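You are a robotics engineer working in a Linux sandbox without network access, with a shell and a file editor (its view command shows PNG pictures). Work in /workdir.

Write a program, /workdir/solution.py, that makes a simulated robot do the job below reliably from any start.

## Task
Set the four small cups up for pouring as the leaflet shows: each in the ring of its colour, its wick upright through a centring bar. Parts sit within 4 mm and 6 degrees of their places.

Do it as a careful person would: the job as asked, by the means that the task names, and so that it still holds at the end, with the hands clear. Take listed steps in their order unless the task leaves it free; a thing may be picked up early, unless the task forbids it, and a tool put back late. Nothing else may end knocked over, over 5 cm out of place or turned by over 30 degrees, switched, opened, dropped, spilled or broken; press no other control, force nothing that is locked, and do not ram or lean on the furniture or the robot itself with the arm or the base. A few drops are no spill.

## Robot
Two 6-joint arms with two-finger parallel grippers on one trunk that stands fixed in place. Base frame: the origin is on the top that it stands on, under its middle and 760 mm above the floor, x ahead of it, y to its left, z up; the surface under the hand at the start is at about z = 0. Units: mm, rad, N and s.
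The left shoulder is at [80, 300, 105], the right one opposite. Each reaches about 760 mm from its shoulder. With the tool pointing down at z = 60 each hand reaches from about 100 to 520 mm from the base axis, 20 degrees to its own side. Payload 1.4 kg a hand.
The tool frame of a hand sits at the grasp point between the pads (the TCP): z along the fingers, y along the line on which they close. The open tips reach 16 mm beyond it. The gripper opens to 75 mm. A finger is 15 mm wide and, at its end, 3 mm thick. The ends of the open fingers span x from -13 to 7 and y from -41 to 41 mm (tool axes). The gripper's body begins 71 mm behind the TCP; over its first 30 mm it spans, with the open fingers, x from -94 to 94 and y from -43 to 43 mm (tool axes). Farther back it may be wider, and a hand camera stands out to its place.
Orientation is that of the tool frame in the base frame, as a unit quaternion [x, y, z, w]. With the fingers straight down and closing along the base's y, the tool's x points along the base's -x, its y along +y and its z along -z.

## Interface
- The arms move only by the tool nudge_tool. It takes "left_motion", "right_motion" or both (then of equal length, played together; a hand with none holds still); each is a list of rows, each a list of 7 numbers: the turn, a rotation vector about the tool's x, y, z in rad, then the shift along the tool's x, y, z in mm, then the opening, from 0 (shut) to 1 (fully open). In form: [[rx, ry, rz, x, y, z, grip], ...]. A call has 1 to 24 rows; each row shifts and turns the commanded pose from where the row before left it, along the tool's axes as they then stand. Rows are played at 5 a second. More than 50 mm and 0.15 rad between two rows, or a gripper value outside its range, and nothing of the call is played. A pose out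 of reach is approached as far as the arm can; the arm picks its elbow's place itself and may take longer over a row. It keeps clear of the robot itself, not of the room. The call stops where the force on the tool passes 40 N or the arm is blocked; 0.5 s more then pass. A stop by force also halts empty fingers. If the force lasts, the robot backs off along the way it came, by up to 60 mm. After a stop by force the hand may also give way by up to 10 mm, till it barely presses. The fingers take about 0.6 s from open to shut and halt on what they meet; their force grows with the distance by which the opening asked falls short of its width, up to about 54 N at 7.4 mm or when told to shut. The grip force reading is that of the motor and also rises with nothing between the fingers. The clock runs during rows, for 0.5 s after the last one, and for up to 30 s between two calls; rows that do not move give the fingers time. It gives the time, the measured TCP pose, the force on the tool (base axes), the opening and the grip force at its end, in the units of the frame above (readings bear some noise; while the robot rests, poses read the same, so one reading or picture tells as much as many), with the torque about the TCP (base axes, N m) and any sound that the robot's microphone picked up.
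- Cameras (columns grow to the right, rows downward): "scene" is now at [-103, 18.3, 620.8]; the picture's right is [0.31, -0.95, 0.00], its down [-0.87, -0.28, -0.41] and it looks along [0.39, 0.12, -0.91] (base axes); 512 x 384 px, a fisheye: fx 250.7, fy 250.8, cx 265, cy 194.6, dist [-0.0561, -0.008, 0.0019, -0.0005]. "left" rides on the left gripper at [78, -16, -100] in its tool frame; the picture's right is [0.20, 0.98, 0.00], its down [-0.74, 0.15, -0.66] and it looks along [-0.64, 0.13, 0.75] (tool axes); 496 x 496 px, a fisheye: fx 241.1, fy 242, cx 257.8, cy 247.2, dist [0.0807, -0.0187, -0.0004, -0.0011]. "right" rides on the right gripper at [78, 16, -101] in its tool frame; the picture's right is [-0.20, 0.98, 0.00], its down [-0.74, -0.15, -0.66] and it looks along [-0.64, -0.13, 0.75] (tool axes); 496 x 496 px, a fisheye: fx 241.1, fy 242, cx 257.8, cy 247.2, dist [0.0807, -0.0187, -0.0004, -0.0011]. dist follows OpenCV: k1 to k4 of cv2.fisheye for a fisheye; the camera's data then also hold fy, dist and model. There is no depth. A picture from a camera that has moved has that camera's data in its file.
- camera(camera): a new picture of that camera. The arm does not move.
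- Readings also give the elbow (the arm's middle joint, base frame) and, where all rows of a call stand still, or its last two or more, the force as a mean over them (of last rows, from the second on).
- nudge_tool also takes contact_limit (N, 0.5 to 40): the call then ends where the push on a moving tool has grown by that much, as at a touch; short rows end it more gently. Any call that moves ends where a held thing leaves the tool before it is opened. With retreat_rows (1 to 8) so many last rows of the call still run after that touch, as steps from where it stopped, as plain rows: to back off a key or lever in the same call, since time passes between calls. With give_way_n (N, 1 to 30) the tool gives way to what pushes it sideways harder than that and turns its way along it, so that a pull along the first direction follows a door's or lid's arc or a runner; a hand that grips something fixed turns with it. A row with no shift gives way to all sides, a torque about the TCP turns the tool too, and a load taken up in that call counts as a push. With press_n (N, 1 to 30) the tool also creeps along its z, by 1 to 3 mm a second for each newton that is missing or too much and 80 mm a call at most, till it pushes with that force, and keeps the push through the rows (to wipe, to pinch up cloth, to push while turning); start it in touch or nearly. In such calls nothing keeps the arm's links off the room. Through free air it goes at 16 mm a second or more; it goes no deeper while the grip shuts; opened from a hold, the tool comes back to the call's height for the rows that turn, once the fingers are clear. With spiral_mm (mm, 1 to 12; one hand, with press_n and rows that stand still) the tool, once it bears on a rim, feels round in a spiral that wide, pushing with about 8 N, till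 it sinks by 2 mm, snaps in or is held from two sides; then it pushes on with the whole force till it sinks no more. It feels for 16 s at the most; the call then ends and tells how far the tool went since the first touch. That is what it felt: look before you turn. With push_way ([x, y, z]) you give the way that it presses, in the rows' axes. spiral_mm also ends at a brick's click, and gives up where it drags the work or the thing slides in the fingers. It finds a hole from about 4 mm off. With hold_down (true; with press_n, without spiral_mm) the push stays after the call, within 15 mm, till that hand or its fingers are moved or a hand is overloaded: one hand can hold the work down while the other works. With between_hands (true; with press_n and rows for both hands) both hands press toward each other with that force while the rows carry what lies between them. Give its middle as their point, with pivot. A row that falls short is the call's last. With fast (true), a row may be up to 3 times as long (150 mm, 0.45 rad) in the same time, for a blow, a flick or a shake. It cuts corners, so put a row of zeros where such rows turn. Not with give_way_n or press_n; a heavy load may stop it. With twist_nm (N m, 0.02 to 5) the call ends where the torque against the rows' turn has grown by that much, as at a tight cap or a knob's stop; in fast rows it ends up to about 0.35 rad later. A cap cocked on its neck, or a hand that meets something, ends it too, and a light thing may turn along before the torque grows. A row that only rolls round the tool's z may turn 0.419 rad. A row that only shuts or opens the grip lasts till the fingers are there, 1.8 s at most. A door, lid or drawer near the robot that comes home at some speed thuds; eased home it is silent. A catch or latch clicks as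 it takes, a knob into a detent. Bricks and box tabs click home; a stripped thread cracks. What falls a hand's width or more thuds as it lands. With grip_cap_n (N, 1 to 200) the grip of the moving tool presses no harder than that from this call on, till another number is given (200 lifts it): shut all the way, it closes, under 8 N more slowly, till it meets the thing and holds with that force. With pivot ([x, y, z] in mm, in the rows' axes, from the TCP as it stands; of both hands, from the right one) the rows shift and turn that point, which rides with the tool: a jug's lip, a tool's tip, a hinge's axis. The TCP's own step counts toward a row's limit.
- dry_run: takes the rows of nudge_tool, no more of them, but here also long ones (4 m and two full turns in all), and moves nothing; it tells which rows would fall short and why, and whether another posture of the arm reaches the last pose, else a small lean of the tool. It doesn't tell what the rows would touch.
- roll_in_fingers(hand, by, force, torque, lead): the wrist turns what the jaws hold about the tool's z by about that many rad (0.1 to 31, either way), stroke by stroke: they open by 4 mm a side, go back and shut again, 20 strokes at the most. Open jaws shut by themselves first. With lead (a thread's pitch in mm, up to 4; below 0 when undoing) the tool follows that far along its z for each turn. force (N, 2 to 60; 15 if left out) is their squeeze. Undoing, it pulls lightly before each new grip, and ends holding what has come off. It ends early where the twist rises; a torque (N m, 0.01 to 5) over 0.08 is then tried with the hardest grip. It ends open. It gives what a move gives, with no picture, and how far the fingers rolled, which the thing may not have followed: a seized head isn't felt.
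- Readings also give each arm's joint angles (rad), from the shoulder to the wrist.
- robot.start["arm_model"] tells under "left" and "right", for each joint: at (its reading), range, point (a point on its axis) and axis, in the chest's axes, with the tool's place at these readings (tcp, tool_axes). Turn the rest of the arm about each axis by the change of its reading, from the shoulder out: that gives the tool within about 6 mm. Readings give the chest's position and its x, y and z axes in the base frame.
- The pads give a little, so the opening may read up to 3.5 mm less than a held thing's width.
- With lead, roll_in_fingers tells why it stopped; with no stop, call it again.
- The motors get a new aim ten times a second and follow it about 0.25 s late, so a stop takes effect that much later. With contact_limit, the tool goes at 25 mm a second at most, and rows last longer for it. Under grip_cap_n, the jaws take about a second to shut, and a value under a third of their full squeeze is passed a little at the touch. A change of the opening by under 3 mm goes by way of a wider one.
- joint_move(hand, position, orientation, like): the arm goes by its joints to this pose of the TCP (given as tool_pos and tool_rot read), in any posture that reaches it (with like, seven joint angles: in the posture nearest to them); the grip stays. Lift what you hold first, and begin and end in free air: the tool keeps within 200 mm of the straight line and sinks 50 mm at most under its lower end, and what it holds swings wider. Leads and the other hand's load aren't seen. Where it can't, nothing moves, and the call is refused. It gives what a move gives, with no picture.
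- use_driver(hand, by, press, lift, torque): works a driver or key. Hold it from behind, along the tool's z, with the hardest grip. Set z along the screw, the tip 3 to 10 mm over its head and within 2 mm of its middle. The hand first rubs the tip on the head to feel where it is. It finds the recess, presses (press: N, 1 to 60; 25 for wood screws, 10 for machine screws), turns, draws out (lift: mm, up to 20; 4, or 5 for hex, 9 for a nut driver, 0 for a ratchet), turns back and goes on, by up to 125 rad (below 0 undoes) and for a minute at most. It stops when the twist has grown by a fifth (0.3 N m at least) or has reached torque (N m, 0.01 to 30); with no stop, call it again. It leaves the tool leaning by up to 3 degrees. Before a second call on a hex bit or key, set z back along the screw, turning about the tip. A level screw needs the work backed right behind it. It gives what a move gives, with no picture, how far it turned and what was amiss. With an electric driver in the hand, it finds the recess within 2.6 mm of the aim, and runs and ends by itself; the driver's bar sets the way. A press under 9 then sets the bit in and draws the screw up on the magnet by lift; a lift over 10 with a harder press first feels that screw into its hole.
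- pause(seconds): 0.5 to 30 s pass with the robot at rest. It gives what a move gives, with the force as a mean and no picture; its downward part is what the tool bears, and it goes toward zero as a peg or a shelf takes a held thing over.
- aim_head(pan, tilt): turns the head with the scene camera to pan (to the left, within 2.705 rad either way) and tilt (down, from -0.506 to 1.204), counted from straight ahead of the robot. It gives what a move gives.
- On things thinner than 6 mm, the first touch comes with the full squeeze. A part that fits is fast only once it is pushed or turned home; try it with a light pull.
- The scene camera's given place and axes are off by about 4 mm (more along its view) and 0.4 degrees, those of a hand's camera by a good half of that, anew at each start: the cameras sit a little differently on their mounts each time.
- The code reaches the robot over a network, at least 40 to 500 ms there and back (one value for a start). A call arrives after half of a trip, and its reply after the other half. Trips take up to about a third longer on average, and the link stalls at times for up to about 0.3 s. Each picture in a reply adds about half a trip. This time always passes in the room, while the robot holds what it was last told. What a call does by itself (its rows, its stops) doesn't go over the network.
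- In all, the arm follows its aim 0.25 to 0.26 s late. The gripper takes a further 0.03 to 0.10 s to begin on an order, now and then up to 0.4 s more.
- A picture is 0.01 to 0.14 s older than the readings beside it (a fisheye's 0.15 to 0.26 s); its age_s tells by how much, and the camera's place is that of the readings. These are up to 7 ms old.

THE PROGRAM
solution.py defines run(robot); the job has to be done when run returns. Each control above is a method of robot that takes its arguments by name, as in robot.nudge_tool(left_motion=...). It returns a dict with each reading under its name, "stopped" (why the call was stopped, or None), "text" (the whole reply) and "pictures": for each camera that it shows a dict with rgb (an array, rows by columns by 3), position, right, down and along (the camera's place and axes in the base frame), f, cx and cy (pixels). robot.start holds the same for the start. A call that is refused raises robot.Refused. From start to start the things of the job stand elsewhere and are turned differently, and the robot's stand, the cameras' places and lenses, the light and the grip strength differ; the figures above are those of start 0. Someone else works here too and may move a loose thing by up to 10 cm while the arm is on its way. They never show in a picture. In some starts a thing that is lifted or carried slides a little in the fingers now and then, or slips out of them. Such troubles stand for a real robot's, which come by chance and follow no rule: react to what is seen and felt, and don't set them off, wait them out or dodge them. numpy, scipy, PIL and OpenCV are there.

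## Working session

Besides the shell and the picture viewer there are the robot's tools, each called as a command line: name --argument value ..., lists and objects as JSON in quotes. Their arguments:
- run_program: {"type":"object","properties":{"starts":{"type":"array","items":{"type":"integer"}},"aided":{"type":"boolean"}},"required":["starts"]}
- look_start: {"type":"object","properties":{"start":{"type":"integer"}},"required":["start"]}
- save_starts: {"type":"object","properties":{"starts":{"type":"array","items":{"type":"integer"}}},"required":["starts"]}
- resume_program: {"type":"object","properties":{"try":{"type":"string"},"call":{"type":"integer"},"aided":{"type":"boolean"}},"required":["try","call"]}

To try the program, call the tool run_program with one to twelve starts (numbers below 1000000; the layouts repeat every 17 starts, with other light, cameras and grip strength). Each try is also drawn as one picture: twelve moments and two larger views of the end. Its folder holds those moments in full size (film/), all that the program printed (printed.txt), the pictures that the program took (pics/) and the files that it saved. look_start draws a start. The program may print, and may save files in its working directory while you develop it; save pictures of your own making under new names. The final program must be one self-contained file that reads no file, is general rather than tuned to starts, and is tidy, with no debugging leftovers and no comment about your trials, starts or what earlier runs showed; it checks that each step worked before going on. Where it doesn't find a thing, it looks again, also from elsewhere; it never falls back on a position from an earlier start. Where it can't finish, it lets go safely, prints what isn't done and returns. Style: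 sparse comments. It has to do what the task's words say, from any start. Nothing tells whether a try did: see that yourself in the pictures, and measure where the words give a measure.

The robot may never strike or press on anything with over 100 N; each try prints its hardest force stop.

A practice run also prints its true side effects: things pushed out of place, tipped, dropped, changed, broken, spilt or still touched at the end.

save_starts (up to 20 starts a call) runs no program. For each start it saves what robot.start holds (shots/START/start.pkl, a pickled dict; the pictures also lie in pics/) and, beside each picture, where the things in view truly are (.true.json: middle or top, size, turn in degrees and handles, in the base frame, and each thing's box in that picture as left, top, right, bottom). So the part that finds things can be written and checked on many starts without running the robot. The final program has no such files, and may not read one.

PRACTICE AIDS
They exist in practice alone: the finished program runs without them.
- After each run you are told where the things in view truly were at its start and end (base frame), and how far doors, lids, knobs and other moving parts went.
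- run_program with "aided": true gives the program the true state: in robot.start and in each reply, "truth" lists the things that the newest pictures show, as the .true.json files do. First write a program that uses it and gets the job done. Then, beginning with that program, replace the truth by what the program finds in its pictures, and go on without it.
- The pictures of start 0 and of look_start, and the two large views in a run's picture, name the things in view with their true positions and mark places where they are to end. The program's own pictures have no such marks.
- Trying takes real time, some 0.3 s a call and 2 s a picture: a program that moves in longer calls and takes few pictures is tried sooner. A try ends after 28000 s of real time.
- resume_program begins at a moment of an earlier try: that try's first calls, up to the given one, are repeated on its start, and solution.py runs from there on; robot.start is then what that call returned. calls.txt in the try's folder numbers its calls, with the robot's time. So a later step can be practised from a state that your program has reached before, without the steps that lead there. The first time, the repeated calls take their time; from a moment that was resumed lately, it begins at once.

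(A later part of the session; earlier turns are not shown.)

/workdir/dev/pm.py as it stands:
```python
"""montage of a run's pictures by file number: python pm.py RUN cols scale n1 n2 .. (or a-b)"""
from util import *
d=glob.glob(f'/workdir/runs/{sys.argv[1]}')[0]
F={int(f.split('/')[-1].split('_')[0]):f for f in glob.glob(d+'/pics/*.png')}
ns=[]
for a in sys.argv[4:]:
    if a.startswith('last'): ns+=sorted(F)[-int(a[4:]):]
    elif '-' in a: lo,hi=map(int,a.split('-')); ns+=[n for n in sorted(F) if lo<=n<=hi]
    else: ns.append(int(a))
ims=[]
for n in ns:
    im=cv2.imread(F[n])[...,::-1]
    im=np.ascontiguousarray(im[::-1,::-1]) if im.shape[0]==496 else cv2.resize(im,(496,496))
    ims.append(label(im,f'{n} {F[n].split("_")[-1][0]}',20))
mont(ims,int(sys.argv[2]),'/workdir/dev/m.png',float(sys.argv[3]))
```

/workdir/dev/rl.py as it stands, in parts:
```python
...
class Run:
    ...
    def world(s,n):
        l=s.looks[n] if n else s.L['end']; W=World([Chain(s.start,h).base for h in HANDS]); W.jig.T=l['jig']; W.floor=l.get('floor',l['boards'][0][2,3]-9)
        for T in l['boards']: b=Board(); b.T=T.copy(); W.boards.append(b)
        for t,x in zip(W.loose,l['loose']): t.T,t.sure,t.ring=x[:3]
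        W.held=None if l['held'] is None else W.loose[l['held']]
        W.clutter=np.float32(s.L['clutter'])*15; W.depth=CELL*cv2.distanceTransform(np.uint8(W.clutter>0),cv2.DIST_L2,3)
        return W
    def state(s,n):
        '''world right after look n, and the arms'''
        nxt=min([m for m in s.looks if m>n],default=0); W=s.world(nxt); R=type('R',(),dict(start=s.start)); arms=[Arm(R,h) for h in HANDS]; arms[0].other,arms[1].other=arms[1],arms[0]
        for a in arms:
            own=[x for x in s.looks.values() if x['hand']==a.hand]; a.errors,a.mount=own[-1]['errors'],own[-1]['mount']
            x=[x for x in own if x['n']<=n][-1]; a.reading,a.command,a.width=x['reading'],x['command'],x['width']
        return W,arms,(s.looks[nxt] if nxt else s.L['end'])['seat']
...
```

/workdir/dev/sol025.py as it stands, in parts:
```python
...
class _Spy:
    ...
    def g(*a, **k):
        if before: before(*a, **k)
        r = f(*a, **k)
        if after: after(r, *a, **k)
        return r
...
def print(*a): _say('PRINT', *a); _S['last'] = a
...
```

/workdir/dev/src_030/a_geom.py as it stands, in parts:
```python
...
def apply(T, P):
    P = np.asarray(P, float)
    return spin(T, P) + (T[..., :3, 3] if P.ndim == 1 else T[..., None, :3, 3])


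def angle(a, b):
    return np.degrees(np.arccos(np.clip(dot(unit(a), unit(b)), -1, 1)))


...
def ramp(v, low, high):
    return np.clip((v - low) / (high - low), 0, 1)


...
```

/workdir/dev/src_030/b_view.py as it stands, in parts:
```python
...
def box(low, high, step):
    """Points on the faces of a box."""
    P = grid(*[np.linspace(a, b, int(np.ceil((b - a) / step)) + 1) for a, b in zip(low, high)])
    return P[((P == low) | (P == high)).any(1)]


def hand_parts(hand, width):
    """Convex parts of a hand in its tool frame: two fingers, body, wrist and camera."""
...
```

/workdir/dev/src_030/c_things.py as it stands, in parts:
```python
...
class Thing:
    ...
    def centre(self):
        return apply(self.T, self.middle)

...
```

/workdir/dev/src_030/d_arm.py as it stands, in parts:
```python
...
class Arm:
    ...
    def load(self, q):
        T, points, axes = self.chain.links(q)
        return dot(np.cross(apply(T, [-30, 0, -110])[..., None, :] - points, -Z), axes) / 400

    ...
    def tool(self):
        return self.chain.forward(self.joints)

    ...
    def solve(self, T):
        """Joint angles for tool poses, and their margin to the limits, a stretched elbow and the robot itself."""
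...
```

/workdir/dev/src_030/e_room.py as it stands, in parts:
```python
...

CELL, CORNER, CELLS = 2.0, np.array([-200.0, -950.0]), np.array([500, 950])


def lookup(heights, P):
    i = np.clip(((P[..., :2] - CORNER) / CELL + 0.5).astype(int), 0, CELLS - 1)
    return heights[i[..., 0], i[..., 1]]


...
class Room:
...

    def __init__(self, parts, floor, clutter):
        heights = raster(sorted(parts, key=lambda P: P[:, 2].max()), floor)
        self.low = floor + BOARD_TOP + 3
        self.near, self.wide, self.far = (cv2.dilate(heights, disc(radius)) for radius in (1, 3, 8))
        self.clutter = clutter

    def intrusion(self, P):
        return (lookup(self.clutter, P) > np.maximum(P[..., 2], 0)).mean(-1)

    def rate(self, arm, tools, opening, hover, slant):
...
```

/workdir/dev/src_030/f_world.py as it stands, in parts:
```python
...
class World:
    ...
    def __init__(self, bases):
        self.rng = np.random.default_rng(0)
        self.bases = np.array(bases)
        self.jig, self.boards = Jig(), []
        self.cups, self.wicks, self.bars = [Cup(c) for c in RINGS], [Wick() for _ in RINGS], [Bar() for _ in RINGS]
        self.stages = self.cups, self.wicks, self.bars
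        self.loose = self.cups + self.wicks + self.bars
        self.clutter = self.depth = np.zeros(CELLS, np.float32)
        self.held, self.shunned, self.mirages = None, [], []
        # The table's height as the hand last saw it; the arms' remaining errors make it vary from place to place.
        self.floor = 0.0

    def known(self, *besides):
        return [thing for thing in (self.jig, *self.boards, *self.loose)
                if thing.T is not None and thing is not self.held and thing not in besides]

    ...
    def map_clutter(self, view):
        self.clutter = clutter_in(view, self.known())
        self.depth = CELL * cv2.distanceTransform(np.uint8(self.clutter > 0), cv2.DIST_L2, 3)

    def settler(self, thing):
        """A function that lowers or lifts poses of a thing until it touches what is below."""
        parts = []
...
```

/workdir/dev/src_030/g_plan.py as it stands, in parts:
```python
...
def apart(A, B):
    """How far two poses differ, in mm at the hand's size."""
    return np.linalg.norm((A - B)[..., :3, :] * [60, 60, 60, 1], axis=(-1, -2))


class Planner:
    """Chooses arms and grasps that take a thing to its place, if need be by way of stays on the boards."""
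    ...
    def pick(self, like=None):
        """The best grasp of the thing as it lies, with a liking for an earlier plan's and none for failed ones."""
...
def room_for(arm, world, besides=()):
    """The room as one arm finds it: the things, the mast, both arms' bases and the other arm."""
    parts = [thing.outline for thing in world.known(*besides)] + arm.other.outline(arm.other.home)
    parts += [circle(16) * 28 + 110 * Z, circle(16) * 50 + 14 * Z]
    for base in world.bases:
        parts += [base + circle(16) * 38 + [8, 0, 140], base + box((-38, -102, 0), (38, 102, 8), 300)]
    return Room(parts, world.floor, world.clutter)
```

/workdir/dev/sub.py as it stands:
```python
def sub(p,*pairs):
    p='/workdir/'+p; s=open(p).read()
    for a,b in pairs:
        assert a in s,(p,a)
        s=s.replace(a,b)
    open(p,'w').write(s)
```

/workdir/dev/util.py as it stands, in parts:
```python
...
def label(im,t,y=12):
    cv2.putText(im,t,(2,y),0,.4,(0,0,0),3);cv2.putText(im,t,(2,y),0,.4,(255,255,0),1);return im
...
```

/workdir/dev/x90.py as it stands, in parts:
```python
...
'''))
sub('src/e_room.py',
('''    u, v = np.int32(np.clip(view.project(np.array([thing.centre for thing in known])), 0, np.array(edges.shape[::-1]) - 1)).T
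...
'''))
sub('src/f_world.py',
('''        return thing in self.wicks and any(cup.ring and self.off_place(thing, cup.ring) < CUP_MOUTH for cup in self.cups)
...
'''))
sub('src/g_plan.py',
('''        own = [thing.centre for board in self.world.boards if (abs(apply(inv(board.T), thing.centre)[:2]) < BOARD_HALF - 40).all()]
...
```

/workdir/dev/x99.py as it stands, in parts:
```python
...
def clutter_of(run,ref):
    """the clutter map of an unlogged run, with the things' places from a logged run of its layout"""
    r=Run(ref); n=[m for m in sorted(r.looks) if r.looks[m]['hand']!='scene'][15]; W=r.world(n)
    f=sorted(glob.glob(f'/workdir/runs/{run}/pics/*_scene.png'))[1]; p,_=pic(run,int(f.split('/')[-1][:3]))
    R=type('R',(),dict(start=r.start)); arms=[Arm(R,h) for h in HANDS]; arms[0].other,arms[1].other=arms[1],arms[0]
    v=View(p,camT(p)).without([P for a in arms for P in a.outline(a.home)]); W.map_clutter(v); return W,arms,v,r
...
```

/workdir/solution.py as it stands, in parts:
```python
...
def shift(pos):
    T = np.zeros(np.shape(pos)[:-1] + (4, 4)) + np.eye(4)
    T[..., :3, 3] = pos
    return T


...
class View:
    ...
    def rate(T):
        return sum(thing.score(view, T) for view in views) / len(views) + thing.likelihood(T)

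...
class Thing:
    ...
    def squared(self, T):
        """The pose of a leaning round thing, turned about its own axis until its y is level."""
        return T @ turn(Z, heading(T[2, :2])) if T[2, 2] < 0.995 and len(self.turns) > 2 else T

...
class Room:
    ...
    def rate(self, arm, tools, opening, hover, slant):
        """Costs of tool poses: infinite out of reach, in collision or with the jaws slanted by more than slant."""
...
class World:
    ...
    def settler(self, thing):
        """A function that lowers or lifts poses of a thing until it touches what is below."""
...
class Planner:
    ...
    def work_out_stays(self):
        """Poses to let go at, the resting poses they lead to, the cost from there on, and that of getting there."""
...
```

```bash
cd /workdir/dev; cat ../src/d_arm.py | sed -n 1,110p; grep -n "def hand_parts" -A28 ../src/*.py; ls ../runs | grep -E "^007" | tr '\n' ' '
```

```text
# ---------------------------------------------------------------- arms

class Setback(Exception):
    """A step did not work; the job goes on from what the cameras show."""


class Arm:
    """An arm whose readings are corrected by a calibration and whose commands run ahead of its friction."""

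    def __init__(self, robot, hand):
        self.robot, self.hand = robot, hand
        self.chain = Chain(robot.start, hand)
        self.mount = MOUNTS[hand]
        self.errors = np.array([np.zeros(6), np.zeros(6), GIVE])
        self.gains = np.array([-np.ones(6), np.ones(6)])
        self.opening = FULL
        self.read(robot.start)
        self.command = self.reading
        self.home = self.chain.inverse(tool_pose(self.chain.base + [20, 250 * SIDE[hand], 215], 85 * SIDE[hand], 20))
        self.other, self.adrift, self.caution = None, False, CAUTION

    def read(self, reply):
        self.reading = np.array(reply[self.hand + "_joint angles"])[JOINTS]
        self.width, self.squeeze = reply[self.hand + "_width"], reply[self.hand + "_gripper_force"]

    def load(self, q):
        T, points, axes = self.chain.links(q)
        return dot(np.cross(apply(T, [-30, 0, -110])[..., None, :] - points, -Z), axes) / 400

    def bend(self, q, errors=None):
        """True joint angles minus the motors' ones: an offset and a sag under the hand's weight."""
        offset, sag, _ = self.errors if errors is None else errors
        return offset + sag * self.load(q)

    def motors_for(self, q):
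        return q - self.bend(q - self.bend(q))

    @property
    def motors(self):
        return self.reading + self.errors[2] * (self.command - self.reading)

    @property
    def joints(self):
        return self.motors + self.bend(self.motors)

    @property
    def tool(self):
        return self.chain.forward(self.joints)

    @property
    def holds(self):
        """Empty fingers may stick a little short of shut, but then they don't squeeze."""
        return self.width > self.opening + (0.7 if self.squeeze > 3 else 3)

    def clearance(self, q):
        """How far the hand and wrist stay from the rest of the robot, with the other arm at home."""
        T, points, _ = self.chain.links(q)
        hand = apply(T, BALLS[:, :3] * [1, SIDE[self.hand], 1])
        balls, radii = np.concatenate([hand, points[..., 3:5, :]], -2), np.r_[BALLS[:, 3], 52, 52]
        rods = MAST + [(*self.other.chain.links(self.other.home - self.other.errors[0])[1][1:3], 56)]
        rods += [(arm.chain.base + [0, 73, 35], arm.chain.base + [0, -73, 35], 41) for arm in (self, self.other)]
        own = gap(hand, points[..., 1:2, :], points[..., 2:3, :]) - BALLS[:, 3] - 45
        return np.min([own.min(-1)] + [(gap(balls, a, b) - radii - radius).min(-1) for a, b, radius in rods], 0)

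    def solve(self, T):
        """Joint angles for tool poses, and their margin to the limits, a stretched elbow and the robot itself."""
        q = self.chain.inverse(T)
        motors = q - self.errors[0]
        elbow = np.nan_to_num(q[..., 2]) - 0.42
        margin = np.array(np.min([self.chain.margin(motors) - 0.04, self.chain.margin(q), elbow], 0))
        some = margin > -0.1
        if some.any():
            margin[some] = np.minimum(margin[some], (self.clearance(motors[some]) - self.caution) / 100)
        return q, margin

    def dare(self):
        """For lack of a way, lets the hand come a little nearer to the rest of the robot."""
        self.caution = max(self.caution - 4, 2)

    def knuckle(self, q):
        """Points on the link that carries the wrist's yaw motor."""
        _, points, axes = self.chain.links(q)
        frame = np.stack([np.cross(axes[..., 3, :], axes[..., 4, :]), axes[..., 3, :], axes[..., 4, :]], -2)
        return points[..., 4:5, :] + box((-100, -34, -60), (34, 34, 58), 35) @ frame

    def outline(self, q):
        """Convex parts that cover the whole arm."""
        T, points, _ = self.chain.links(q)
        points[0] = self.chain.base
        ball = 52 * unit(box((-1, -1, -1), (1, 1, 1), 1))
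        links = [np.vstack([a + ball, b + ball]) for a, b in zip(points, points[1:])]
        return links + [apply(T, P) for P in hand_parts(self.hand, self.width)]

    def play(self, rows, **options):
        for first in range(0, len(rows), 24):
            try:
                reply = self.robot.nudge_tool(**{self.hand + "_motion": rows[first:first + 24]}, **options)
            except self.robot.Refused as refusal:
                self.adrift = True
                raise Setback(refusal)
            self.read(reply)
            if reply["stopped"]:
                self.command, self.adrift = self.reading, True
                raise Setback(f"the {self.hand} arm stopped: {reply['stopped']}")
            if "out of reach" in reply["text"]:
                self.command, self.adrift, self.caution = self.reading, True, min(self.caution + 3, 19)
                raise Setback(f"the {self.hand} arm fell short")

    def anchor(self):
        """A stop of either arm leaves the commanded pose unknown; a move to where the hand is settles it."""
../src/b_view.py:22:def hand_parts(hand, width):
../src/b_view.py-23-    """Convex parts of a hand in its tool frame: two fingers, body, wrist and camera."""
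../src/b_view.py-24-    levels = np.array([16, 11, 6, 0, -7, -14, -22, -30, -38, -46, -54, -62.0])
../src/b_view.py-25-    backs = np.interp(-levels, [-16, -6, 36, 62], [-3, -13, -47, -92])
../src/b_view.py-26-    thick = np.interp(-levels, [-16, 14, 55], [3, 7, 24])
../src/b_view.py-27-    finger = np.vstack([box((b, width / 2, z), (7, width / 2 + t, z), 9) for z, b, t in zip(levels, backs, thick)])
../src/b_view.py-28-    wrist = np.vstack([circle(16) * 36 + [-44, 0, z] for z in range(-110, -230, -16)])
../src/b_view.py-29-    camera = box((64, -31, -128), (96, -1, -94), 11) * [1, SIDE[hand], 1]
../src/b_view.py-30-    return [finger, finger * [1, -1, 1], box((-94, -45, -101), (10, 45, -68), 14), wrist, camera]
../src/b_view.py-31-
../src/b_view.py-32-
../src/b_view.py-33-# ---------------------------------------------------------------- pictures
../src/b_view.py-34-
../src/b_view.py-35-class View:
../src/b_view.py-36-    """A fisheye picture, its camera's pose, its colour maps and the pixels that nothing known hides."""
../src/b_view.py-37-
../src/b_view.py-38-    def __init__(self, picture, T):
../src/b_view.py-39-        self.T = T
../src/b_view.py-40-        self.holes = []
../src/b_view.py-41-        self.focal = np.array([picture["f"], picture["fy"]])
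../src/b_view.py-42-        self.middle = np.array([picture["cx"], picture["cy"]])
../src/b_view.py-43-        self.lens = np.r_[picture["dist"][::-1], 1]
../src/b_view.py-44-        self.rgb = cv2.GaussianBlur(picture["rgb"].astype(np.float32), (0, 0), 0.5)
../src/b_view.py-45-        light = self.rgb.mean(-1)
../src/b_view.py-46-        self.open = cv2.erode(np.float32(cv2.blur(light, (9, 9)) > 6), np.ones((15, 15)))
../src/b_view.py-47-        red, green, blue = cv2.split(self.rgb / (3 * light[..., None] + 30))
../src/b_view.py-48-        a, b = red - green, green - blue
../src/b_view.py-49-        around = cv2.medianBlur(np.uint8(light), 9).astype(np.float32)
../src/b_view.py-50-        pale = ramp(-np.hypot(a, b), -0.07, -0.035)
007_start0 007_start10 007_start11 007_start13 007_start14 007_start15 007_start16 007_start3 007_start4 007_start6 007_start7 007_start9 
```

```bash
cd /workdir/dev; ls ../runs | grep -E "^02[356]" | awk -F'start' '{print $0, $2%17}' | sort -k2 -n | tr '\n' ';'; rm -f m.png; cat > x100.py <<'E'
from x99 import *
REF={}
for d in sorted(glob.glob('/workdir/runs/02[356]_start*')):
    if os.path.exists(d+'/log.pkl'): REF[int(d.split('start')[-1])%17]=d.split('/')[-1]
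def px(P): return (P[...,:2]-CORNER)/CELL
if __name__=='__main__':
    ims=[]
    for L in sorted(REF):
        W,arms,v,r=clutter_of(REF[L],REF[L])
        c=W.clutter; im=np.dstack([np.uint8(np.clip(c*1.5,0,255))]*3); im[(c>0)&(c<=60)]=(0,0,200); im[(c>60)&(c<=90)]=(200,120,0)
        for t in W.known():
            cv2.polylines(im,[cv2.convexHull(np.int32(px(t.outline)[:,::-1]))],True,(0,255,0),1)
        ims.append(label(np.ascontiguousarray(im[100:450,150:800][::-1,::-1]),str(L),20))
    while len(ims)%3: ims.append(ims[0]*0)
    cv2.imwrite('m.png',np.vstack([np.hstack(ims[i:i+3]) for i in range(0,len(ims),3)])[...,::-1])
E
time python x100.py
```

```text
023_start187 0;026_start306 0;025_start205 1;025_start206 2;026_start308 2;023_start190 3;026_start309 3;025_start208 4;026_start310 4;025_start209 5;023_start193 6;025_start210 6;026_start312 6;025_start211 7;026_start313 7;023_start195 8;025_start213 9;026_start315 9;025_start214 10;026_start316 10;023_start198 11;026_start317 11;025_start216 12;025_start217 13;023_start184 14;026_start320 14;025_start219 15;026_start321 15;023_start186 16;023_start203 16;025_start220 16;026_start322 16;
real	0m5.815s
user	0m9.810s
sys	0m0.335s
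```

View /workdir/dev/m.png

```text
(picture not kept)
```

```bash
cd /workdir/dev; python - <<'E'
import json,glob
for L in range(17):
    seen=set()
    for f in sorted(glob.glob(f'/workdir/shots/{L}/pics/*.true.json')):
        D=json.load(open(f)); D=D if isinstance(D,list) else D.get('things',D)
        for t in D:
            if ('pitcher' in t['name'] or 'fan' in t['name']) and t['name'] not in seen:
                seen.add(t['name']); 
                if L in (4,) or 'spare' in t['name']: print(L,{k:v for k,v in t.items() if k!='box'})
E
sed -n 1,60p ../src/c_things.py | grep -n "class\|grasps" ; grep -n "class Cup" -A45 ../src/c_things.py
```

```text
3:def grasps_at(point, pitches, contact, price):
12:class Thing:
17:    grasps with prices, skews that closing jaws take up, openings before and after a grip, and the grip's force;
56:class Jig(Thing):
96:class Cup(Thing):
97-    middle = CUP_H / 2 * Z
98-    taper = (CUP_MOUTH - CUP_FOOT) / CUP_H
99-    rests = turn(Y, [0, 0, 83, 83, 83, 180, 17, 57])
100-    hull = np.vstack([circle(20) * r + h * Z for r, h in
101-                      np.linspace((CUP_FOOT + 0.4, 0), (CUP_MOUTH + 0.4, CUP_H), 4)])
102-    spots = hull[20:60]
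103-    bead = np.stack([np.roll(circle(24), k, 0) * r + h * Z for k in (0, 1) for r in (CUP_MOUTH - 1, CUP_MOUTH + 1)
104-                     for h in (CUP_H - 2, CUP_H)], 1)
105-    grasps, prices = joined(*[grasps_at(height * Z, np.arange(-180, 180, 7.5), [-3, 0, 0], price)
106-                              for height, price in ((47, 0), (36, 0.4), (22, 1.5))],
107-                            grasps_at(40 * Z, np.arange(-75, 76, 7.5), [1, 0, 9], 2.5))
108-    opening, parting, force = FULL, FULL, 1.8
109-    place, hover = -POCKET * Z, POCKET + 12
110-    stays = [(R, R) for R in (np.eye(4), *turn(Z, np.arange(0, 360, 45)) @ turn(Y, 83))]
111-    least_score, least_support, least_merit = 0.25, 0.44, 0.5
112-
113-    def __init__(self, colour):
114-        self.colour = self.seed = colour
115-        self.name = colour + " cup"
116-
117-    def doubt(self, view, T):
118-        return 0.25 * ramp(angle(T[:3, 2], Z), 10, 40)
119-
120-    def wall(self, degrees, height):
121-        out = spin(turn(Z, degrees), X)
122-        return out * (CUP_FOOT + self.taper * height)[..., None] + height[..., None] * Z, unit(out - self.taper * Z)
123-
124-    def score(self, view, T):
125-        T, eye = facing(T, view)
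126-        P, normal = self.wall(*grid([-70, -42, -14, 14, 42, 70], [5, 21, 38, 54]).T)
127-        tint, seen = view.probe(self.colour, apply(T, P))
128-        wall = np.maximum(dot(unit(eye[:, None] - P), normal), 0) * (tint - 0.45) * seen
129-        above = eye[:, 2, None, None] > CUP_H / 2
130-        P = np.vstack([circle(8), circle(3) * 0.4]) * np.where(above, CUP_MOUTH - 4, CUP_FOOT - 4) + above * CUP_H * Z
131-        pale, seen = view.probe("pale", apply(T, P))
132-        end = np.abs(unit(eye[:, None] - P)[..., 2]) * (pale - 0.6) * seen
133-        return 2.5 * wall.mean(-1) + end.mean(-1) * np.where(above[:, 0, 0], 0.9, 0.5)
134-
135-    def edges(self, eye):
136-        out = circle(44)
137-        along = np.cross(Z, out)
138-        limit = (CUP_FOOT + self.taper * eye[2]) / (np.hypot(*eye[:2]) + 1e-6)
139-        front = out @ unit(eye * [1, 1, 0]) > limit + 0.08
140-        back = out @ unit(eye * [1, 1, 0]) < limit - 0.08
141-        bead = out * CUP_MOUTH + (CUP_H - CUP_BEAD) * Z
```

```bash
cd /workdir/dev; ls ../shots | tr '\n' ' '; ls ../shots/4 ../shots/4/pics; python - <<'E'
import json,glob
for f in sorted(glob.glob('/workdir/shots/4/**/*.true.json',recursive=True)):
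    D=json.load(open(f)); print(f,type(D)); 
    D=D if isinstance(D,list) else D.get('things',D)
    print([t['name'] for t in D])
E
rm -f m.png; python pm.py 030_start361 3 1.3 50-69; cat x94.py | head -20
```

```text
0 1 10 11 12 13 14 15 16 2 3 4 5 6 7 8 9 ../shots/4:
pics
start.pkl

../shots/4/pics:
000_left.json
000_left.png
000_left.true.json
000_right.json
000_right.png
000_right.true.json
000_scene.json
000_scene.png
000_scene.true.json
/workdir/shots/4/pics/000_left.true.json <class 'dict'>
['pouring jig', 'small casting cup', 'short waxed wick', 'wick centring bar', 'small casting cup', 'short waxed wick', 'wick centring bar', 'small casting cup', 'short waxed wick', 'wick centring bar', 'small casting cup', 'wick centring bar', 'craft stick', 'craft stick', 'craft stick', 'craft stick']
/workdir/shots/4/pics/000_right.true.json <class 'dict'>
['pouring jig', 'small casting cup', 'short waxed wick', 'wick centring bar', 'small casting cup', 'short waxed wick', 'wick centring bar', 'small casting cup', 'short waxed wick', 'wick centring bar', 'small casting cup', 'wick centring bar', 'craft stick', 'craft stick', 'craft stick', 'craft stick']
/workdir/shots/4/pics/000_scene.true.json <class 'dict'>
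['pouring jig', 'small casting cup', 'short waxed wick', 'wick centring bar', 'small casting cup', 'short waxed wick', 'wick centring bar', 'small casting cup', 'short waxed wick', 'wick centring bar', 'small casting cup', 'wick centring bar', 'craft stick', 'craft stick', 'craft stick', 'craft stick']
from util import *
import json
def pic(run,n):
    f=glob.glob(f'/workdir/runs/{run}/pics/{n:03d}_*.png')[0]; p=json.load(open(f[:-3]+'json')); p['rgb']=cv2.imread(f)[...,::-1].copy(); return p,f.split('_')[-1][:-4]
def hview(run,n,J,width=75):
    p,h=pic(run,n); v=View(p,camT(p)); tool=v.T@inv(MOUNTS[h])
    v=v.without([apply(tool,P) for P in hand_parts(h,width)[:4]],4)
    fit,s=jig_in(v,J); return v.seen_from(J@inv(fit.T)@v.T),fit.support,J@inv(fit.T)@tool
if __name__=='__main__':
    run='027_start348'; J=shift([249,105,28])@turn(Z,-75)
    W=World([[80,300,0],[80,-300,0]]); W.jig.T=J
    for c in W.cups: c.ring=c.colour; c.T=W.place(c,c.ring); c.sure=True
    for w,r in zip(W.wicks,RINGS): w.T=W.place(w,r); w.ring=r; w.sure=True
    w=W.wicks[1]; w.ring=None; views=[]; ims=[]
    print(w.centre)
    for n in (286,288,291,293,299,301,313,315):
        v,s,tool=hview(run,n,J); W.track_jig(v); v=v.seen_from(J@inv(W.jig.T)@v.T); W.move_jig(J)
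        if n in (293,313): views=[]
        views=views[-3:]+[v]
        r=W.judge(w,'blue',views)
```

View /workdir/dev/m.png

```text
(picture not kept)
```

```bash
cd /workdir/dev; python - <<'E'
from sub import sub
sub('src/e_room.py',
('''    def __init__(self, parts, floor, clutter):''','''    def __init__(self, parts, floor, clutter, fringe):'''),
('''        self.clutter = clutter

    def intrusion(self, P):
        return (lookup(self.clutter, P) > np.maximum(P[..., 2], 0)).mean(-1)
''','''        self.clutter, self.fringe = clutter, fringe

    def intrusion(self, P):
        """The share of points in the clutter, or so near to its tall parts that a handle may overhang there."""
        z = np.maximum(P[..., 2], 0)
        return np.maximum(lookup(self.clutter, P) > z, lookup(self.fringe, P) * (z < HANDLE_HEIGHT)).mean(-1)
'''),
('''CELL, CORNER, CELLS = 2.0, np.array([-200.0, -950.0]), np.array([500, 950])
''','''CELL, CORNER, CELLS = 2.0, np.array([-200.0, -950.0]), np.array([500, 950])
HANDLE_REACH, HANDLE_HEIGHT = 50, 105
'''))
sub('src/f_world.py',
('self.clutter = self.depth = np.zeros','self.clutter = self.depth = self.fringe = np.zeros'),
('''cv2.DIST_L2, 3)
''','''cv2.DIST_L2, 3)
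        distance = CELL * cv2.distanceTransform(np.uint8(self.clutter < 200), cv2.DIST_L2, 3)
        self.fringe = 0.6 * ramp(-distance, -HANDLE_REACH, -HANDLE_REACH / 3)
'''))
sub('src/g_plan.py',('world.floor, world.clutter)','world.floor, world.clutter, world.fringe)'))
E
cd ..; ./build.sh; cd dev; cat > x101.py <<'E'
from x100 import *
import time
HB=box((445,296,28),(490,312,94),4)
def desc(p,W,dist,L):
    if p.cost==np.inf: return 'inf'
    P=apply(p.tool,np.vstack(hand_parts(p.arm.hand,75))); low=P[P[:,2]<100]
    s=f'c{p.cost:4.1f} {p.arm.hand[0]} lean{angle(p.tool[:3,2],-Z):3.0f} tallgap{lookup(dist,low).min():4.0f} j7 {np.degrees(p.arm.solve(p.tool)[0][5]):4.0f}'
    if L==4: s+=f' handle{np.linalg.norm(P[:,None]-HB,axis=-1).min():4.0f}'
    return s
for a in sys.argv[1:]:
    L=int(a.split(':')[0]); run=a.split(':')[1] if ':' in a else REF[L]
    W0,_,v,r=clutter_of(run,REF[L])
    ns=[n for n in sorted(r.looks) if r.looks[n]['hand']!='scene']; done=set()
    for a_,b_ in zip(ns,ns[1:]):
        k=r.looks[b_]['held']
        if k is None or r.looks[a_]['held'] is not None or k in done: continue
        done.add(k)
        W,arms,_=r.state(ns[ns.index(a_)-1]); t=W.loose[k]
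        if not done-{k}: W.map_clutter(v); M=W.clutter,W.fringe
        W.clutter,F=M; dist=CELL*cv2.distanceTransform(np.uint8(W.clutter<200),cv2.DIST_L2,3)
        if lookup(dist,t.centre)>140: continue
        ring=r.L['end']['loose'][k][2] or 'blue'; out=[]
        for f in (0,1):
            W.fringe=F*f; pl=Planner(W,arms,t,ring); out.append(pl.pick())
        ch=apart(out[0].tool,out[1].tool)>1
        print(L,f'{t.name[:8]:8}',t.centre.round(),'|',desc(out[0],W,dist,L),'|',desc(out[1],W,dist,L),'CHANGED' if ch else '',flush=True)
E
(OMP_NUM_THREADS=1 timeout 500 python x101.py 4:030_start361 4 0 1 2 3 5 6 7 > a.txt 2>&1 &) ; OMP_NUM_THREADS=1 timeout 500 python x101.py 8 9 10 11 12 13 14 15 16 > b.txt 2>&1; sleep 15; cat a.txt b.txt
```

```text
4 pink cup [395. 249.  25.] | c 5.8 l lean 44 tallgap  10 j7   72 handle   1 | c 7.2 l lean 42 tallgap  20 j7   68 handle   1 CHANGED
4 green cu [455.  93.  35.] | c 0.5 l lean  7 tallgap  30 j7   10 handle 136 | c 0.6 l lean  7 tallgap  30 j7   10 handle 136 
4 wick     [ 351. -492.   51.] | c 0.5 r lean 10 tallgap  74 j7   -7 handle 731 | c 0.5 r lean 10 tallgap  74 j7   -7 handle 731 
4 wick     [ 412. -490.   51.] | c 0.4 r lean 10 tallgap  56 j7  -10 handle 724 | c 0.4 r lean 10 tallgap  56 j7  -10 handle 724 
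4 bar      [ 336. -548.    9.] | c10.3 r lean 16 tallgap   2 j7  -35 handle 789 | c10.8 r lean 24 tallgap  16 j7  -37 handle 789 CHANGED
4 bar      [ 506. -495.    7.] | c 5.9 r lean 20 tallgap   0 j7   43 handle 662 | c11.8 r lean 30 tallgap   0 j7   29 handle 656 CHANGED
4 pink cup [395. 249.  25.] | c 7.0 l lean 18 tallgap  11 j7   99 handle   1 | c 8.5 l lean 11 tallgap  21 j7  -72 handle  22 CHANGED
4 green cu [455.  93.  35.] | c 0.5 l lean  7 tallgap  28 j7   10 handle 136 | c 0.6 l lean  7 tallgap  28 j7   10 handle 136 
4 wick     [ 351. -492.   51.] | c 0.5 r lean 10 tallgap  85 j7   -7 handle 731 | c 0.5 r lean 10 tallgap  85 j7   -7 handle 731 
4 wick     [ 412. -490.   51.] | c 0.3 r lean 10 tallgap  52 j7    4 handle 712 | c 0.3 r lean 10 tallgap  52 j7    4 handle 712 
4 bar      [ 336. -548.    9.] | c10.2 r lean  8 tallgap   0 j7  -34 handle 789 | c10.5 r lean 24 tallgap  25 j7  -37 handle 789 CHANGED
4 bar      [ 506. -495.    7.] | c 5.4 r lean 20 tallgap   0 j7   43 handle 662 | c11.2 r lean 20 tallgap   0 j7   43 handle 662 
0 pink cup [481. 368.  28.] | c 7.7 l lean 33 tallgap   4 j7  -29 | c10.3 l lean 40 tallgap   5 j7  -27 CHANGED
0 wick     [ 353. -197.   48.] | c 0.3 r lean  8 tallgap  89 j7    2 | c 0.3 r lean  8 tallgap  89 j7    2 
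0 wick     [ 411. -198.   48.] | c 0.4 r lean 14 tallgap  67 j7    1 | c 0.4 r lean 14 tallgap  67 j7    1 
0 bar      [429.  81.   1.] | c 0.6 l lean  0 tallgap   0 j7  -79 | c 1.8 l lean  5 tallgap   2 j7  -78 CHANGED
0 bar      [ 431. -131.   10.] | c 0.5 r lean 15 tallgap  39 j7  -33 | c 0.6 r lean 20 tallgap  56 j7  -33 CHANGED
1 green cu [396. 157.  37.] | c 0.4 l lean  7 tallgap   8 j7   63 | c 0.5 l lean 22 tallgap  46 j7   -3 CHANGED
1 wick     [ 341. -348.   49.] | c 0.3 r lean 10 tallgap  57 j7   -2 | c 0.3 r lean 10 tallgap  57 j7   -2 
1 wick     [ 279. -350.   49.] | c 0.3 r lean  0 tallgap  79 j7   -0 | c 0.3 r lean  0 tallgap  79 j7   -0 
1 wick     [ 403. -349.   49.] | c 0.4 r lean 10 tallgap  49 j7    4 | c 0.4 r lean 10 tallgap  49 j7    4 
1 bar      [ 389. -382.   13.] | c 0.5 r lean 15 tallgap  16 j7  -18 | c 0.8 r lean 15 tallgap  16 j7  -18 
1 bar      [ 492. -348.    1.] | c 2.5 r lean 35 tallgap   0 j7  -47 | c 8.1 r lean 35 tallgap   0 j7  -47 
2 pink cup [468. 464.  27.] | c 6.1 l lean 15 tallgap   6 j7   -9 | c 8.2 l lean 15 tallgap   6 j7   -9 
2 wick     [ 404. -196.   49.] | c 0.4 r lean 15 tallgap  92 j7    0 | c 0.4 r lean 15 tallgap  92 j7    0 
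2 bar      [ 434. -141.   13.] | c 1.4 r lean 30 tallgap  19 j7   44 | c 1.4 r lean 30 tallgap  19 j7   44 
2 bar      [  67. -105.   13.] | c 0.4 l lean 15 tallgap  35 j7  -22 | c 0.4 l lean 15 tallgap  35 j7  -22 
2 bar      [ 511. -221.    6.] | c 2.2 r lean 35 tallgap   0 j7   32 | c 4.4 r lean 30 tallgap  12 j7   35 CHANGED
3 pink cup [325. 417.  39.] | c 0.0 l lean  0 tallgap  58 j7   -3 | c 0.1 l lean  8 tallgap  62 j7   -3 CHANGED
3 blue cup [484. 389.  23.] | c 6.1 l lean 13 tallgap  10 j7  -11 | c 7.0 l lean 21 tallgap  16 j7  -11 CHANGED
3 orange c [376. 308.  39.] | c 0.2 l lean  7 tallgap  73 j7   -3 | c 0.2 l lean  7 tallgap  73 j7   -3 
3 wick     [ 415. -173.   49.] | c 0.5 r lean 20 tallgap  83 j7   -5 | c 0.5 r lean 20 tallgap  83 j7   -5 
3 bar      [ 430. -103.   13.] | c 2.2 r lean 35 tallgap   0 j7  -40 | c 3.6 r lean 35 tallgap   0 j7  -40 
3 bar      [ 376. -263.    5.] | c 0.3 r lean 10 tallgap  27 j7  -36 | c 0.3 r lean 10 tallgap  27 j7  -36 
3 bar      [ 455. -223.    6.] | c 2.3 r lean 31 tallgap   0 j7  -55 | c 5.0 r lean 27 tallgap   0 j7  -55 CHANGED
5 pink cup [359. 453.  39.] | c 0.2 l lean  1 tallgap  34 j7   46 | c 0.4 l lean 15 tallgap  40 j7    6 CHANGED
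5 orange c [337. 374.  39.] | c 0.1 l lean  8 tallgap  72 j7   -5 | c 0.1 l lean  8 tallgap  72 j7   -5 
5 wick     [ 413. -198.   46.] | c 0.5 r lean 15 tallgap  97 j7   -5 | c 0.5 r lean 15 tallgap  97 j7   -5 
5 bar      [436. -59.  14.] | c 1.9 r lean 35 tallgap  15 j7   10 | c 2.1 l lean 10 tallgap  38 j7 -106 CHANGED
5 bar      [ 484. -224.   -1.] | c 0.7 r lean 15 tallgap  17 j7  -80 | c 1.5 r lean 15 tallgap  17 j7  -80 
6 blue cup [154.  -8.  28.] | c 5.8 r lean  7 tallgap  95 j7   57 | c 5.8 r lean  7 tallgap  95 j7   57 
6 orange c [440.  54.  36.] | c 0.4 l lean 15 tallgap  50 j7    3 | c 0.4 l lean 15 tallgap  50 j7    3 
6 wick     [ 341. -502.   51.] | c 0.4 r lean 10 tallgap  77 j7   -1 | c 0.4 r lean 10 tallgap  77 j7   -1 
6 wick     [ 401. -503.   51.] | c 0.3 r lean 10 tallgap  50 j7   -6 | c 0.3 r lean 10 tallgap  50 j7   -6 
6 bar      [ 410. -424.   12.] | c 0.5 r lean  0 tallgap  50 j7   56 | c 0.5 r lean  0 tallgap  50 j7   56 
6 bar      [ 517. -428.    5.] | c 0.4 r lean 10 tallgap   0 j7   12 | c 0.8 r lean 20 tallgap  21 j7   12 CHANGED
7 pink cup [368. 130.  45.] | c 0.9 r lean 23 tallgap  47 j7   -2 | c 0.9 r lean 23 tallgap  47 j7   -2 
7 blue cup [187. 206.  22.] | c 5.9 l lean 39 tallgap   5 j7   55 | c 9.3 l lean  2 tallgap  14 j7  -51 CHANGED
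7 green cu [389. -12.  36.] | c 0.3 l lean 15 tallgap  35 j7   -2 | c 0.4 l lean 15 tallgap  34 j7   12 CHANGED
7 wick     [ 339. -507.   51.] | c 0.3 r lean  6 tallgap  82 j7   -4 | c 0.3 r lean  6 tallgap  82 j7   -4 
7 wick     [ 398. -506.   50.] | c 0.3 r lean 10 tallgap  63 j7    5 | c 0.3 r lean 10 tallgap  63 j7    5 
7 bar      [ 489. -450.    6.] | c 0.5 r lean 10 tallgap  22 j7   24 | c 0.6 r lean 15 tallgap  40 j7   24 CHANGED
8 green cu [397. 357.  37.] | c 0.2 l lean  0 tallgap  15 j7   17 | c 0.3 l lean 15 tallgap  54 j7  -40 CHANGED
8 wick     [ 293. -236.   50.] | c 0.9 r lean 25 tallgap  79 j7   -8 | c 0.9 r lean 25 tallgap  79 j7   -8 
8 wick     [ 353. -229.   48.] | c 0.3 r lean 10 tallgap  61 j7   -7 | c 0.3 r lean 10 tallgap  61 j7   -7 
8 wick     [ 414. -222.   49.] | c 0.5 r lean 20 tallgap  63 j7   -4 | c 0.5 r lean 20 tallgap  63 j7   -4 
8 bar      [ 478. -264.    2.] | c 3.3 r lean 20 tallgap   0 j7  -42 | c 8.0 r lean 20 tallgap   0 j7  -42 
9 wick     [ 347. -506.   49.] | c 0.4 r lean  5 tallgap  92 j7   -5 | c 0.4 r lean  5 tallgap  92 j7   -5 
9 wick     [ 409. -506.   49.] | c 0.3 r lean 10 tallgap  37 j7   -5 | c 0.3 r lean 10 tallgap  37 j7   -5 
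9 bar      [ 446. -373.   11.] | c 1.4 r lean 10 tallgap   0 j7   83 | c 5.5 r lean 10 tallgap   0 j7   83 
9 bar      [ 396. -470.   14.] | c 0.7 r lean 20 tallgap  42 j7  -26 | c 0.8 r lean 20 tallgap  42 j7  -26 
9 bar      [ 500. -561.    7.] | c 2.2 r lean 35 tallgap   0 j7  -33 | c 4.6 r lean 35 tallgap   0 j7  -33 CHANGED
10 wick     [ 344. -200.   48.] | c 0.4 r lean 10 tallgap  74 j7    1 | c 0.4 r lean 10 tallgap  74 j7    1 
10 wick     [ 402. -200.   47.] | c 0.9 r lean 20 tallgap  65 j7   -4 | c 0.9 r lean 20 tallgap  65 j7   -4 
10 bar      [460. -50.  -0.] | c13.1 l lean 24 tallgap   0 j7  -45 | c17.2 l lean 24 tallgap   0 j7  -45 
10 bar      [ 386. -261.    5.] | c 2.4 r lean 10 tallgap   0 j7   23 | c 5.1 r lean 19 tallgap   0 j7   23 CHANGED
11 pink cup [340. 544.  21.] | c 4.1 l lean 33 tallgap  27 j7   30 | c 5.7 l lean 27 tallgap  27 j7   35 CHANGED
11 green cu [475. 390.  19.] | c 6.1 l lean  7 tallgap  68 j7  -16 | c 6.1 l lean  7 tallgap  68 j7  -16 
11 wick     [ 355. -181.   48.] | c 0.4 r lean 15 tallgap  90 j7    0 | c 0.4 r lean 15 tallgap  90 j7    0 
11 wick     [ 413. -174.   46.] | c 0.9 r lean 19 tallgap  50 j7   -4 | c 0.9 r lean 19 tallgap  50 j7   -4 
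11 bar      [344. -82.  15.] | c 0.3 l lean 10 tallgap  61 j7  -27 | c 0.3 l lean 10 tallgap  61 j7  -27 
11 bar      [427. -92.  11.] | c 1.5 r lean 30 tallgap   6 j7   19 | c 3.0 r lean 35 tallgap  11 j7   19 CHANGED
11 bar      [  84. -122.   10.] | c 3.1 l lean 20 tallgap  41 j7  -11 | c 3.2 l lean 20 tallgap  41 j7  -11 
12 pink cup [384. 389.  39.] | c 0.0 l lean  0 tallgap  58 j7   -2 | c 0.0 l lean  7 tallgap  60 j7   -2 CHANGED
12 green cu [404. 281.  39.] | c 0.4 l lean 15 tallgap  52 j7   -6 | c 0.4 l lean 15 tallgap  52 j7   -6 
12 wick     [ 335. -201.   49.] | c 0.3 r lean 10 tallgap  75 j7   -3 | c 0.3 r lean 10 tallgap  75 j7   -3 
12 wick     [ 395. -203.   48.] | c 0.4 r lean 14 tallgap  71 j7   -2 | c 0.4 r lean 14 tallgap  71 j7   -2 
12 bar      [428. -68.  13.] | c 0.9 l lean 20 tallgap   0 j7  -20 | c 2.2 l lean 20 tallgap   0 j7  -20 
12 bar      [ 474. -247.    1.] | c 1.8 r lean 31 tallgap   0 j7   68 | c 4.3 r lean 41 tallgap   0 j7   71 CHANGED
12 bar      [ 501. -145.    1.] | c 1.2 r lean 10 tallgap  23 j7    8 | c 1.3 r lean 10 tallgap  23 j7    8 
13 pink cup [476. 463.  24.] | c 5.8 l lean  7 tallgap  19 j7  -15 | c 7.0 l lean  7 tallgap  19 j7  -15 
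13 wick     [ 353. -194.   48.] | c 0.7 r lean 25 tallgap  94 j7   -3 | c 0.7 r lean 25 tallgap  94 j7   -3 
13 wick     [ 412. -193.   47.] | c 0.3 r lean 10 tallgap  72 j7    6 | c 0.3 r lean 10 tallgap  72 j7    6 
13 bar      [445. -73.   8.] | c 1.2 r lean 25 tallgap   3 j7  -72 | c 2.5 r lean 25 tallgap   3 j7  -72 
13 bar      [ 511. -143.   -3.] | c 0.9 r lean 25 tallgap  11 j7  -42 | c 2.0 r lean 30 tallgap  18 j7  -42 CHANGED
13 bar      [ 355. -236.   11.] | c 0.2 r lean 15 tallgap  36 j7   15 | c 0.2 r lean 15 tallgap  36 j7   15 
13 bar      [  58. -161.    9.] | c 4.4 l lean  5 tallgap  11 j7  -75 | c 5.4 l lean  0 tallgap  17 j7  -77 CHANGED
14 pink cup [337. 513.  26.] | c 4.9 l lean 27 tallgap   0 j7   22 | c 8.2 l lean 27 tallgap   0 j7   22 
14 green cu [505. 424.  24.] | c 6.2 l lean 14 tallgap  25 j7  -12 | c 6.7 l lean 14 tallgap  25 j7  -12 
14 wick     [ 328. -206.   50.] | c 0.3 r lean 10 tallgap  90 j7   -5 | c 0.3 r lean 10 tallgap  90 j7   -5 
14 wick     [ 388. -214.   51.] | c 0.6 r lean 15 tallgap  69 j7    5 | c 0.6 r lean 15 tallgap  69 j7    5 
14 bar      [ 427. -114.   12.] | c 0.6 r lean 15 tallgap   7 j7   59 | c 1.1 r lean 20 tallgap  17 j7   61 CHANGED
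14 bar      [  34. -115.    9.] | c 3.9 r lean 30 tallgap  31 j7   20 | c 3.9 r lean 30 tallgap  31 j7   20 
14 bar      [ 475. -246.    3.] | c 4.1 r lean 35 tallgap   0 j7   13 | c 8.1 r lean 40 tallgap   0 j7   14 CHANGED
15 blue cup [151.   2.  29.] | c 6.4 r lean  8 tallgap 101 j7   72 | c 6.4 r lean  8 tallgap 101 j7   72 
15 green cu [417.   9.  43.] | c 0.3 r lean 15 tallgap  40 j7    1 | c 0.3 r lean 15 tallgap  40 j7    1 
15 wick     [ 329. -514.   51.] | c 0.3 r lean 11 tallgap 101 j7    1 | c 0.3 r lean 11 tallgap 101 j7    1 
15 wick     [ 389. -514.   51.] | c 0.4 r lean 11 tallgap  55 j7   -1 | c 0.4 r lean 11 tallgap  55 j7   -1 
15 bar      [ 390. -267.    3.] | c 0.5 r lean  5 tallgap  55 j7   82 | c 0.6 r lean  5 tallgap  55 j7   82 
15 bar      [ 434. -464.   11.] | c 1.9 r lean 24 tallgap  23 j7  -22 | c 2.8 r lean 29 tallgap  30 j7  -22 CHANGED
16 pink cup [332. 301.  36.] | c 0.1 l lean  0 tallgap   7 j7   -4 | c 0.3 l lean  0 tallgap  43 j7  -43 CHANGED
16 green cu [436. 182.  36.] | c 0.5 l lean  7 tallgap  13 j7   90 | c 0.7 l lean 22 tallgap  41 j7  -21 CHANGED
16 wick     [ 280. -350.   49.] | c 0.3 r lean  9 tallgap  86 j7   -3 | c 0.3 r lean  9 tallgap  86 j7   -3 
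16 wick     [ 338. -351.   48.] | c 0.3 r lean  5 tallgap  61 j7   -2 | c 0.3 r lean  5 tallgap  61 j7   -2 
16 wick     [ 400. -350.   49.] | c 0.3 r lean 15 tallgap  63 j7   -2 | c 0.3 r lean 15 tallgap  63 j7   -2 
16 bar      [ 399. -243.   12.] | c 0.7 r lean 20 tallgap  21 j7  -42 | c 0.8 r lean 20 tallgap  21 j7  -42 
16 bar      [ 458. -229.    3.] | c 4.1 r lean 10 tallgap   0 j7   98 | c 8.3 r lean 10 tallgap   0 j7   98 
16 bar      [ 407. -399.    9.] | c 4.8 r lean 22 tallgap   0 j7  -38 | c 8.2 r lean 24 tallgap   0 j7  -38 CHANGED
```

```bash
cd /workdir; cmp solution.py dev/solution_030.py && echo "solution.py unchanged"; diff -r src dev/src_030; cd dev; cat > x102.py <<'E'
from x100 import *
HB=box((445,296,28),(490,312,94),4)
for run in ('030_start361','026_start310','025_start208','027_start344'):
    W0,_,v,r=clutter_of(run,'026_start310')
    ns=[n for n in sorted(r.looks) if r.looks[n]['hand']!='scene']
    a_=[a for a,b in zip(ns,ns[1:]) if r.looks[b]['held'] is not None][0]; k=r.looks[ns[ns.index(a_)+1]]['held']
    W,arms,_=r.state(ns[ns.index(a_)-1]); t=W.loose[k]; W.map_clutter(v); F=W.fringe; W.fringe=F*0
    pl=Planner(W,arms,t,t.colour); pl.work_out_stays()
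    T=t.squared(t.T); g=shift(np.clip((W.settler(t)(T)-T)[2,3],-10,10)*Z); arm=arms[0]; rows=[]
    dist=CELL*cv2.distanceTransform(np.uint8(W.clutter<200),cv2.DIST_L2,3)
    for skew,price in t.skews:
        tools,c=pl.rate(arm,(g@T)[None],t.grasps@skew,False); tot=c+t.prices+price+pl.stays[3][0]
        for i in zip(*np.nonzero(tot<14)):
            P=apply(tools[i],np.vstack(hand_parts('left',75))); Pf=P[(P[:,2]<105)]
            rows.append((tot[i],c[i],pl.stays[3][0][i[2]],angle(tools[i][:3,2],-Z),np.degrees(arm.solve(tools[i])[0][5]),np.linalg.norm(P[:,None]-HB,axis=-1).min(),lookup(dist,Pf).min(),30*(lookup(W.clutter,P)>np.maximum(P[:,2],0)).mean(),30*(lookup(F,P)*(P[:,2]<105)).mean()))
    rows=np.array(sorted(rows)); print(run,len(rows)); print(' tot own onward lean j7 handle tallgap intr fringe')
    best=-1
    for x in rows:
        if x[5]>best+2 or x is rows[0] or x[0]<rows[0,0]+.3: print('  ',x.round(1)); best=max(best,x[5])
E
timeout 300 python x102.py
```

```text
solution.py unchanged
diff -r src/e_room.py dev/src_030/e_room.py
4d3
< HANDLE_REACH, HANDLE_HEIGHT = 50, 105
50c49
<     def __init__(self, parts, floor, clutter, fringe):
---
>     def __init__(self, parts, floor, clutter):
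54c53
<         self.clutter, self.fringe = clutter, fringe
---
>         self.clutter = clutter
57,59c56
<         """The share of points in the clutter, or so near to its tall parts that a handle may overhang there."""
<         z = np.maximum(P[..., 2], 0)
<         return np.maximum(lookup(self.clutter, P) > z, lookup(self.fringe, P) * (z < HANDLE_HEIGHT)).mean(-1)
---
>         return (lookup(self.clutter, P) > np.maximum(P[..., 2], 0)).mean(-1)
diff -r src/f_world.py dev/src_030/f_world.py
16c16
<         self.clutter = self.depth = self.fringe = np.zeros(CELLS, np.float32)
---
>         self.clutter = self.depth = np.zeros(CELLS, np.float32)
49,50d48
<         distance = CELL * cv2.distanceTransform(np.uint8(self.clutter < 200), cv2.DIST_L2, 3)
<         self.fringe = 0.6 * ramp(-distance, -HANDLE_REACH, -HANDLE_REACH / 3)
diff -r src/g_plan.py dev/src_030/g_plan.py
115c115
<     return Room(parts, world.floor, world.clutter, world.fringe)
---
>     return Room(parts, world.floor, world.clutter)
030_start361 220
 tot own onward lean j7 handle tallgap intr fringe
   [ 5.8  3.3  2.5 43.6 71.7  0.8 10.1  0.7  1.6]
   [ 5.8  2.   3.8 36.8 75.5  1.1  7.4  0.2  1.9]
   [ 5.9  2.1  3.8 34.1 72.1  0.4 17.2  1.3  1.4]
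   [ 6.   3.5  2.5 41.6 67.6  0.5 19.7  2.3  1.3]
   [  7.6   0.6   7.    3.4 -75.1  22.3  19.7   0.3   0.9]
   [  8.5   0.6   7.5  10.9 -69.8  32.7  27.4   0.3   0.3]
   [  9.9   0.4   8.    3.4 -71.2  46.6  32.    0.1   0.1]
026_start310 216
 tot own onward lean j7 handle tallgap intr fringe
   [ 7.   1.1  6.  18.4 99.2  0.7  3.8  0.5  2. ]
   [ 7.1  0.8  5.9 10.9 96.9  1.8  0.   0.2  2.1]
   [  7.2   0.8   6.   18.4 101.1   2.7  15.3   0.3   1.6]
   [ 7.2  1.3  5.9 10.9 95.   0.6  0.   0.7  2.6]
   [  7.3   1.1   6.2  25.9 103.7   0.3  18.    0.4   1.7]
   [ 7.3  1.1  5.8  3.4 93.   0.7  0.   0.5  2.4]
   [  7.6   1.    6.2  25.9 105.7   6.7  17.2   0.3   1.3]
   [  7.7   0.7   7.    3.4 -75.1  22.3  18.    0.4   1. ]
   [  8.5   0.7   7.5  10.9 -69.8  32.7  25.7   0.4   0.5]
   [  9.8   0.4   8.    3.4 -71.2  46.6  29.3   0.1   0.2]
025_start208 220
 tot own onward lean j7 handle tallgap intr fringe
   [ 5.7  3.2  2.5 43.6 71.7  0.8 10.1  0.7  1.7]
   [ 5.8  3.3  2.5 41.6 67.6  0.5 19.7  2.1  1.4]
   [ 6.   2.2  3.8 36.8 75.5  1.1  7.4  0.4  2. ]
   [  7.6   0.6   7.    3.4 -75.1  22.3  19.7   0.3   0.9]
   [  8.5   0.7   7.4   3.4 -73.4  32.8  23.8   0.4   0.5]
   [ 10.    0.5   7.9   3.4 -71.2  46.6  32.    0.2   0.1]
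027_start344 210
 tot own onward lean j7 handle tallgap intr fringe
   [ 6.6  0.6  6.  18.4 99.2  0.7 11.5  0.1  0.6]
   [ 6.7  0.4  5.9 10.9 96.9  1.8  1.9  0.   0.8]
   [ 6.8  0.9  5.9 10.9 95.   0.6  0.   0.5  1.2]
   [ 6.9  0.7  5.8  3.4 93.   0.7  0.   0.2  1.2]
   [  6.9   0.5   6.   18.4 101.1   2.7  22.9   0.    0.3]
   [  7.3   0.8   6.2  25.9 105.7   6.7  40.1   0.    0. ]
   [  7.5   0.6   6.9  10.9 -71.5  22.4  54.1   0.2   0. ]
   [  8.1   0.4   7.3  10.9 -69.8  32.7  65.5   0.1   0. ]
   [  9.7   0.3   7.9   3.4 -71.2  46.6  78.9   0.    0. ]
```

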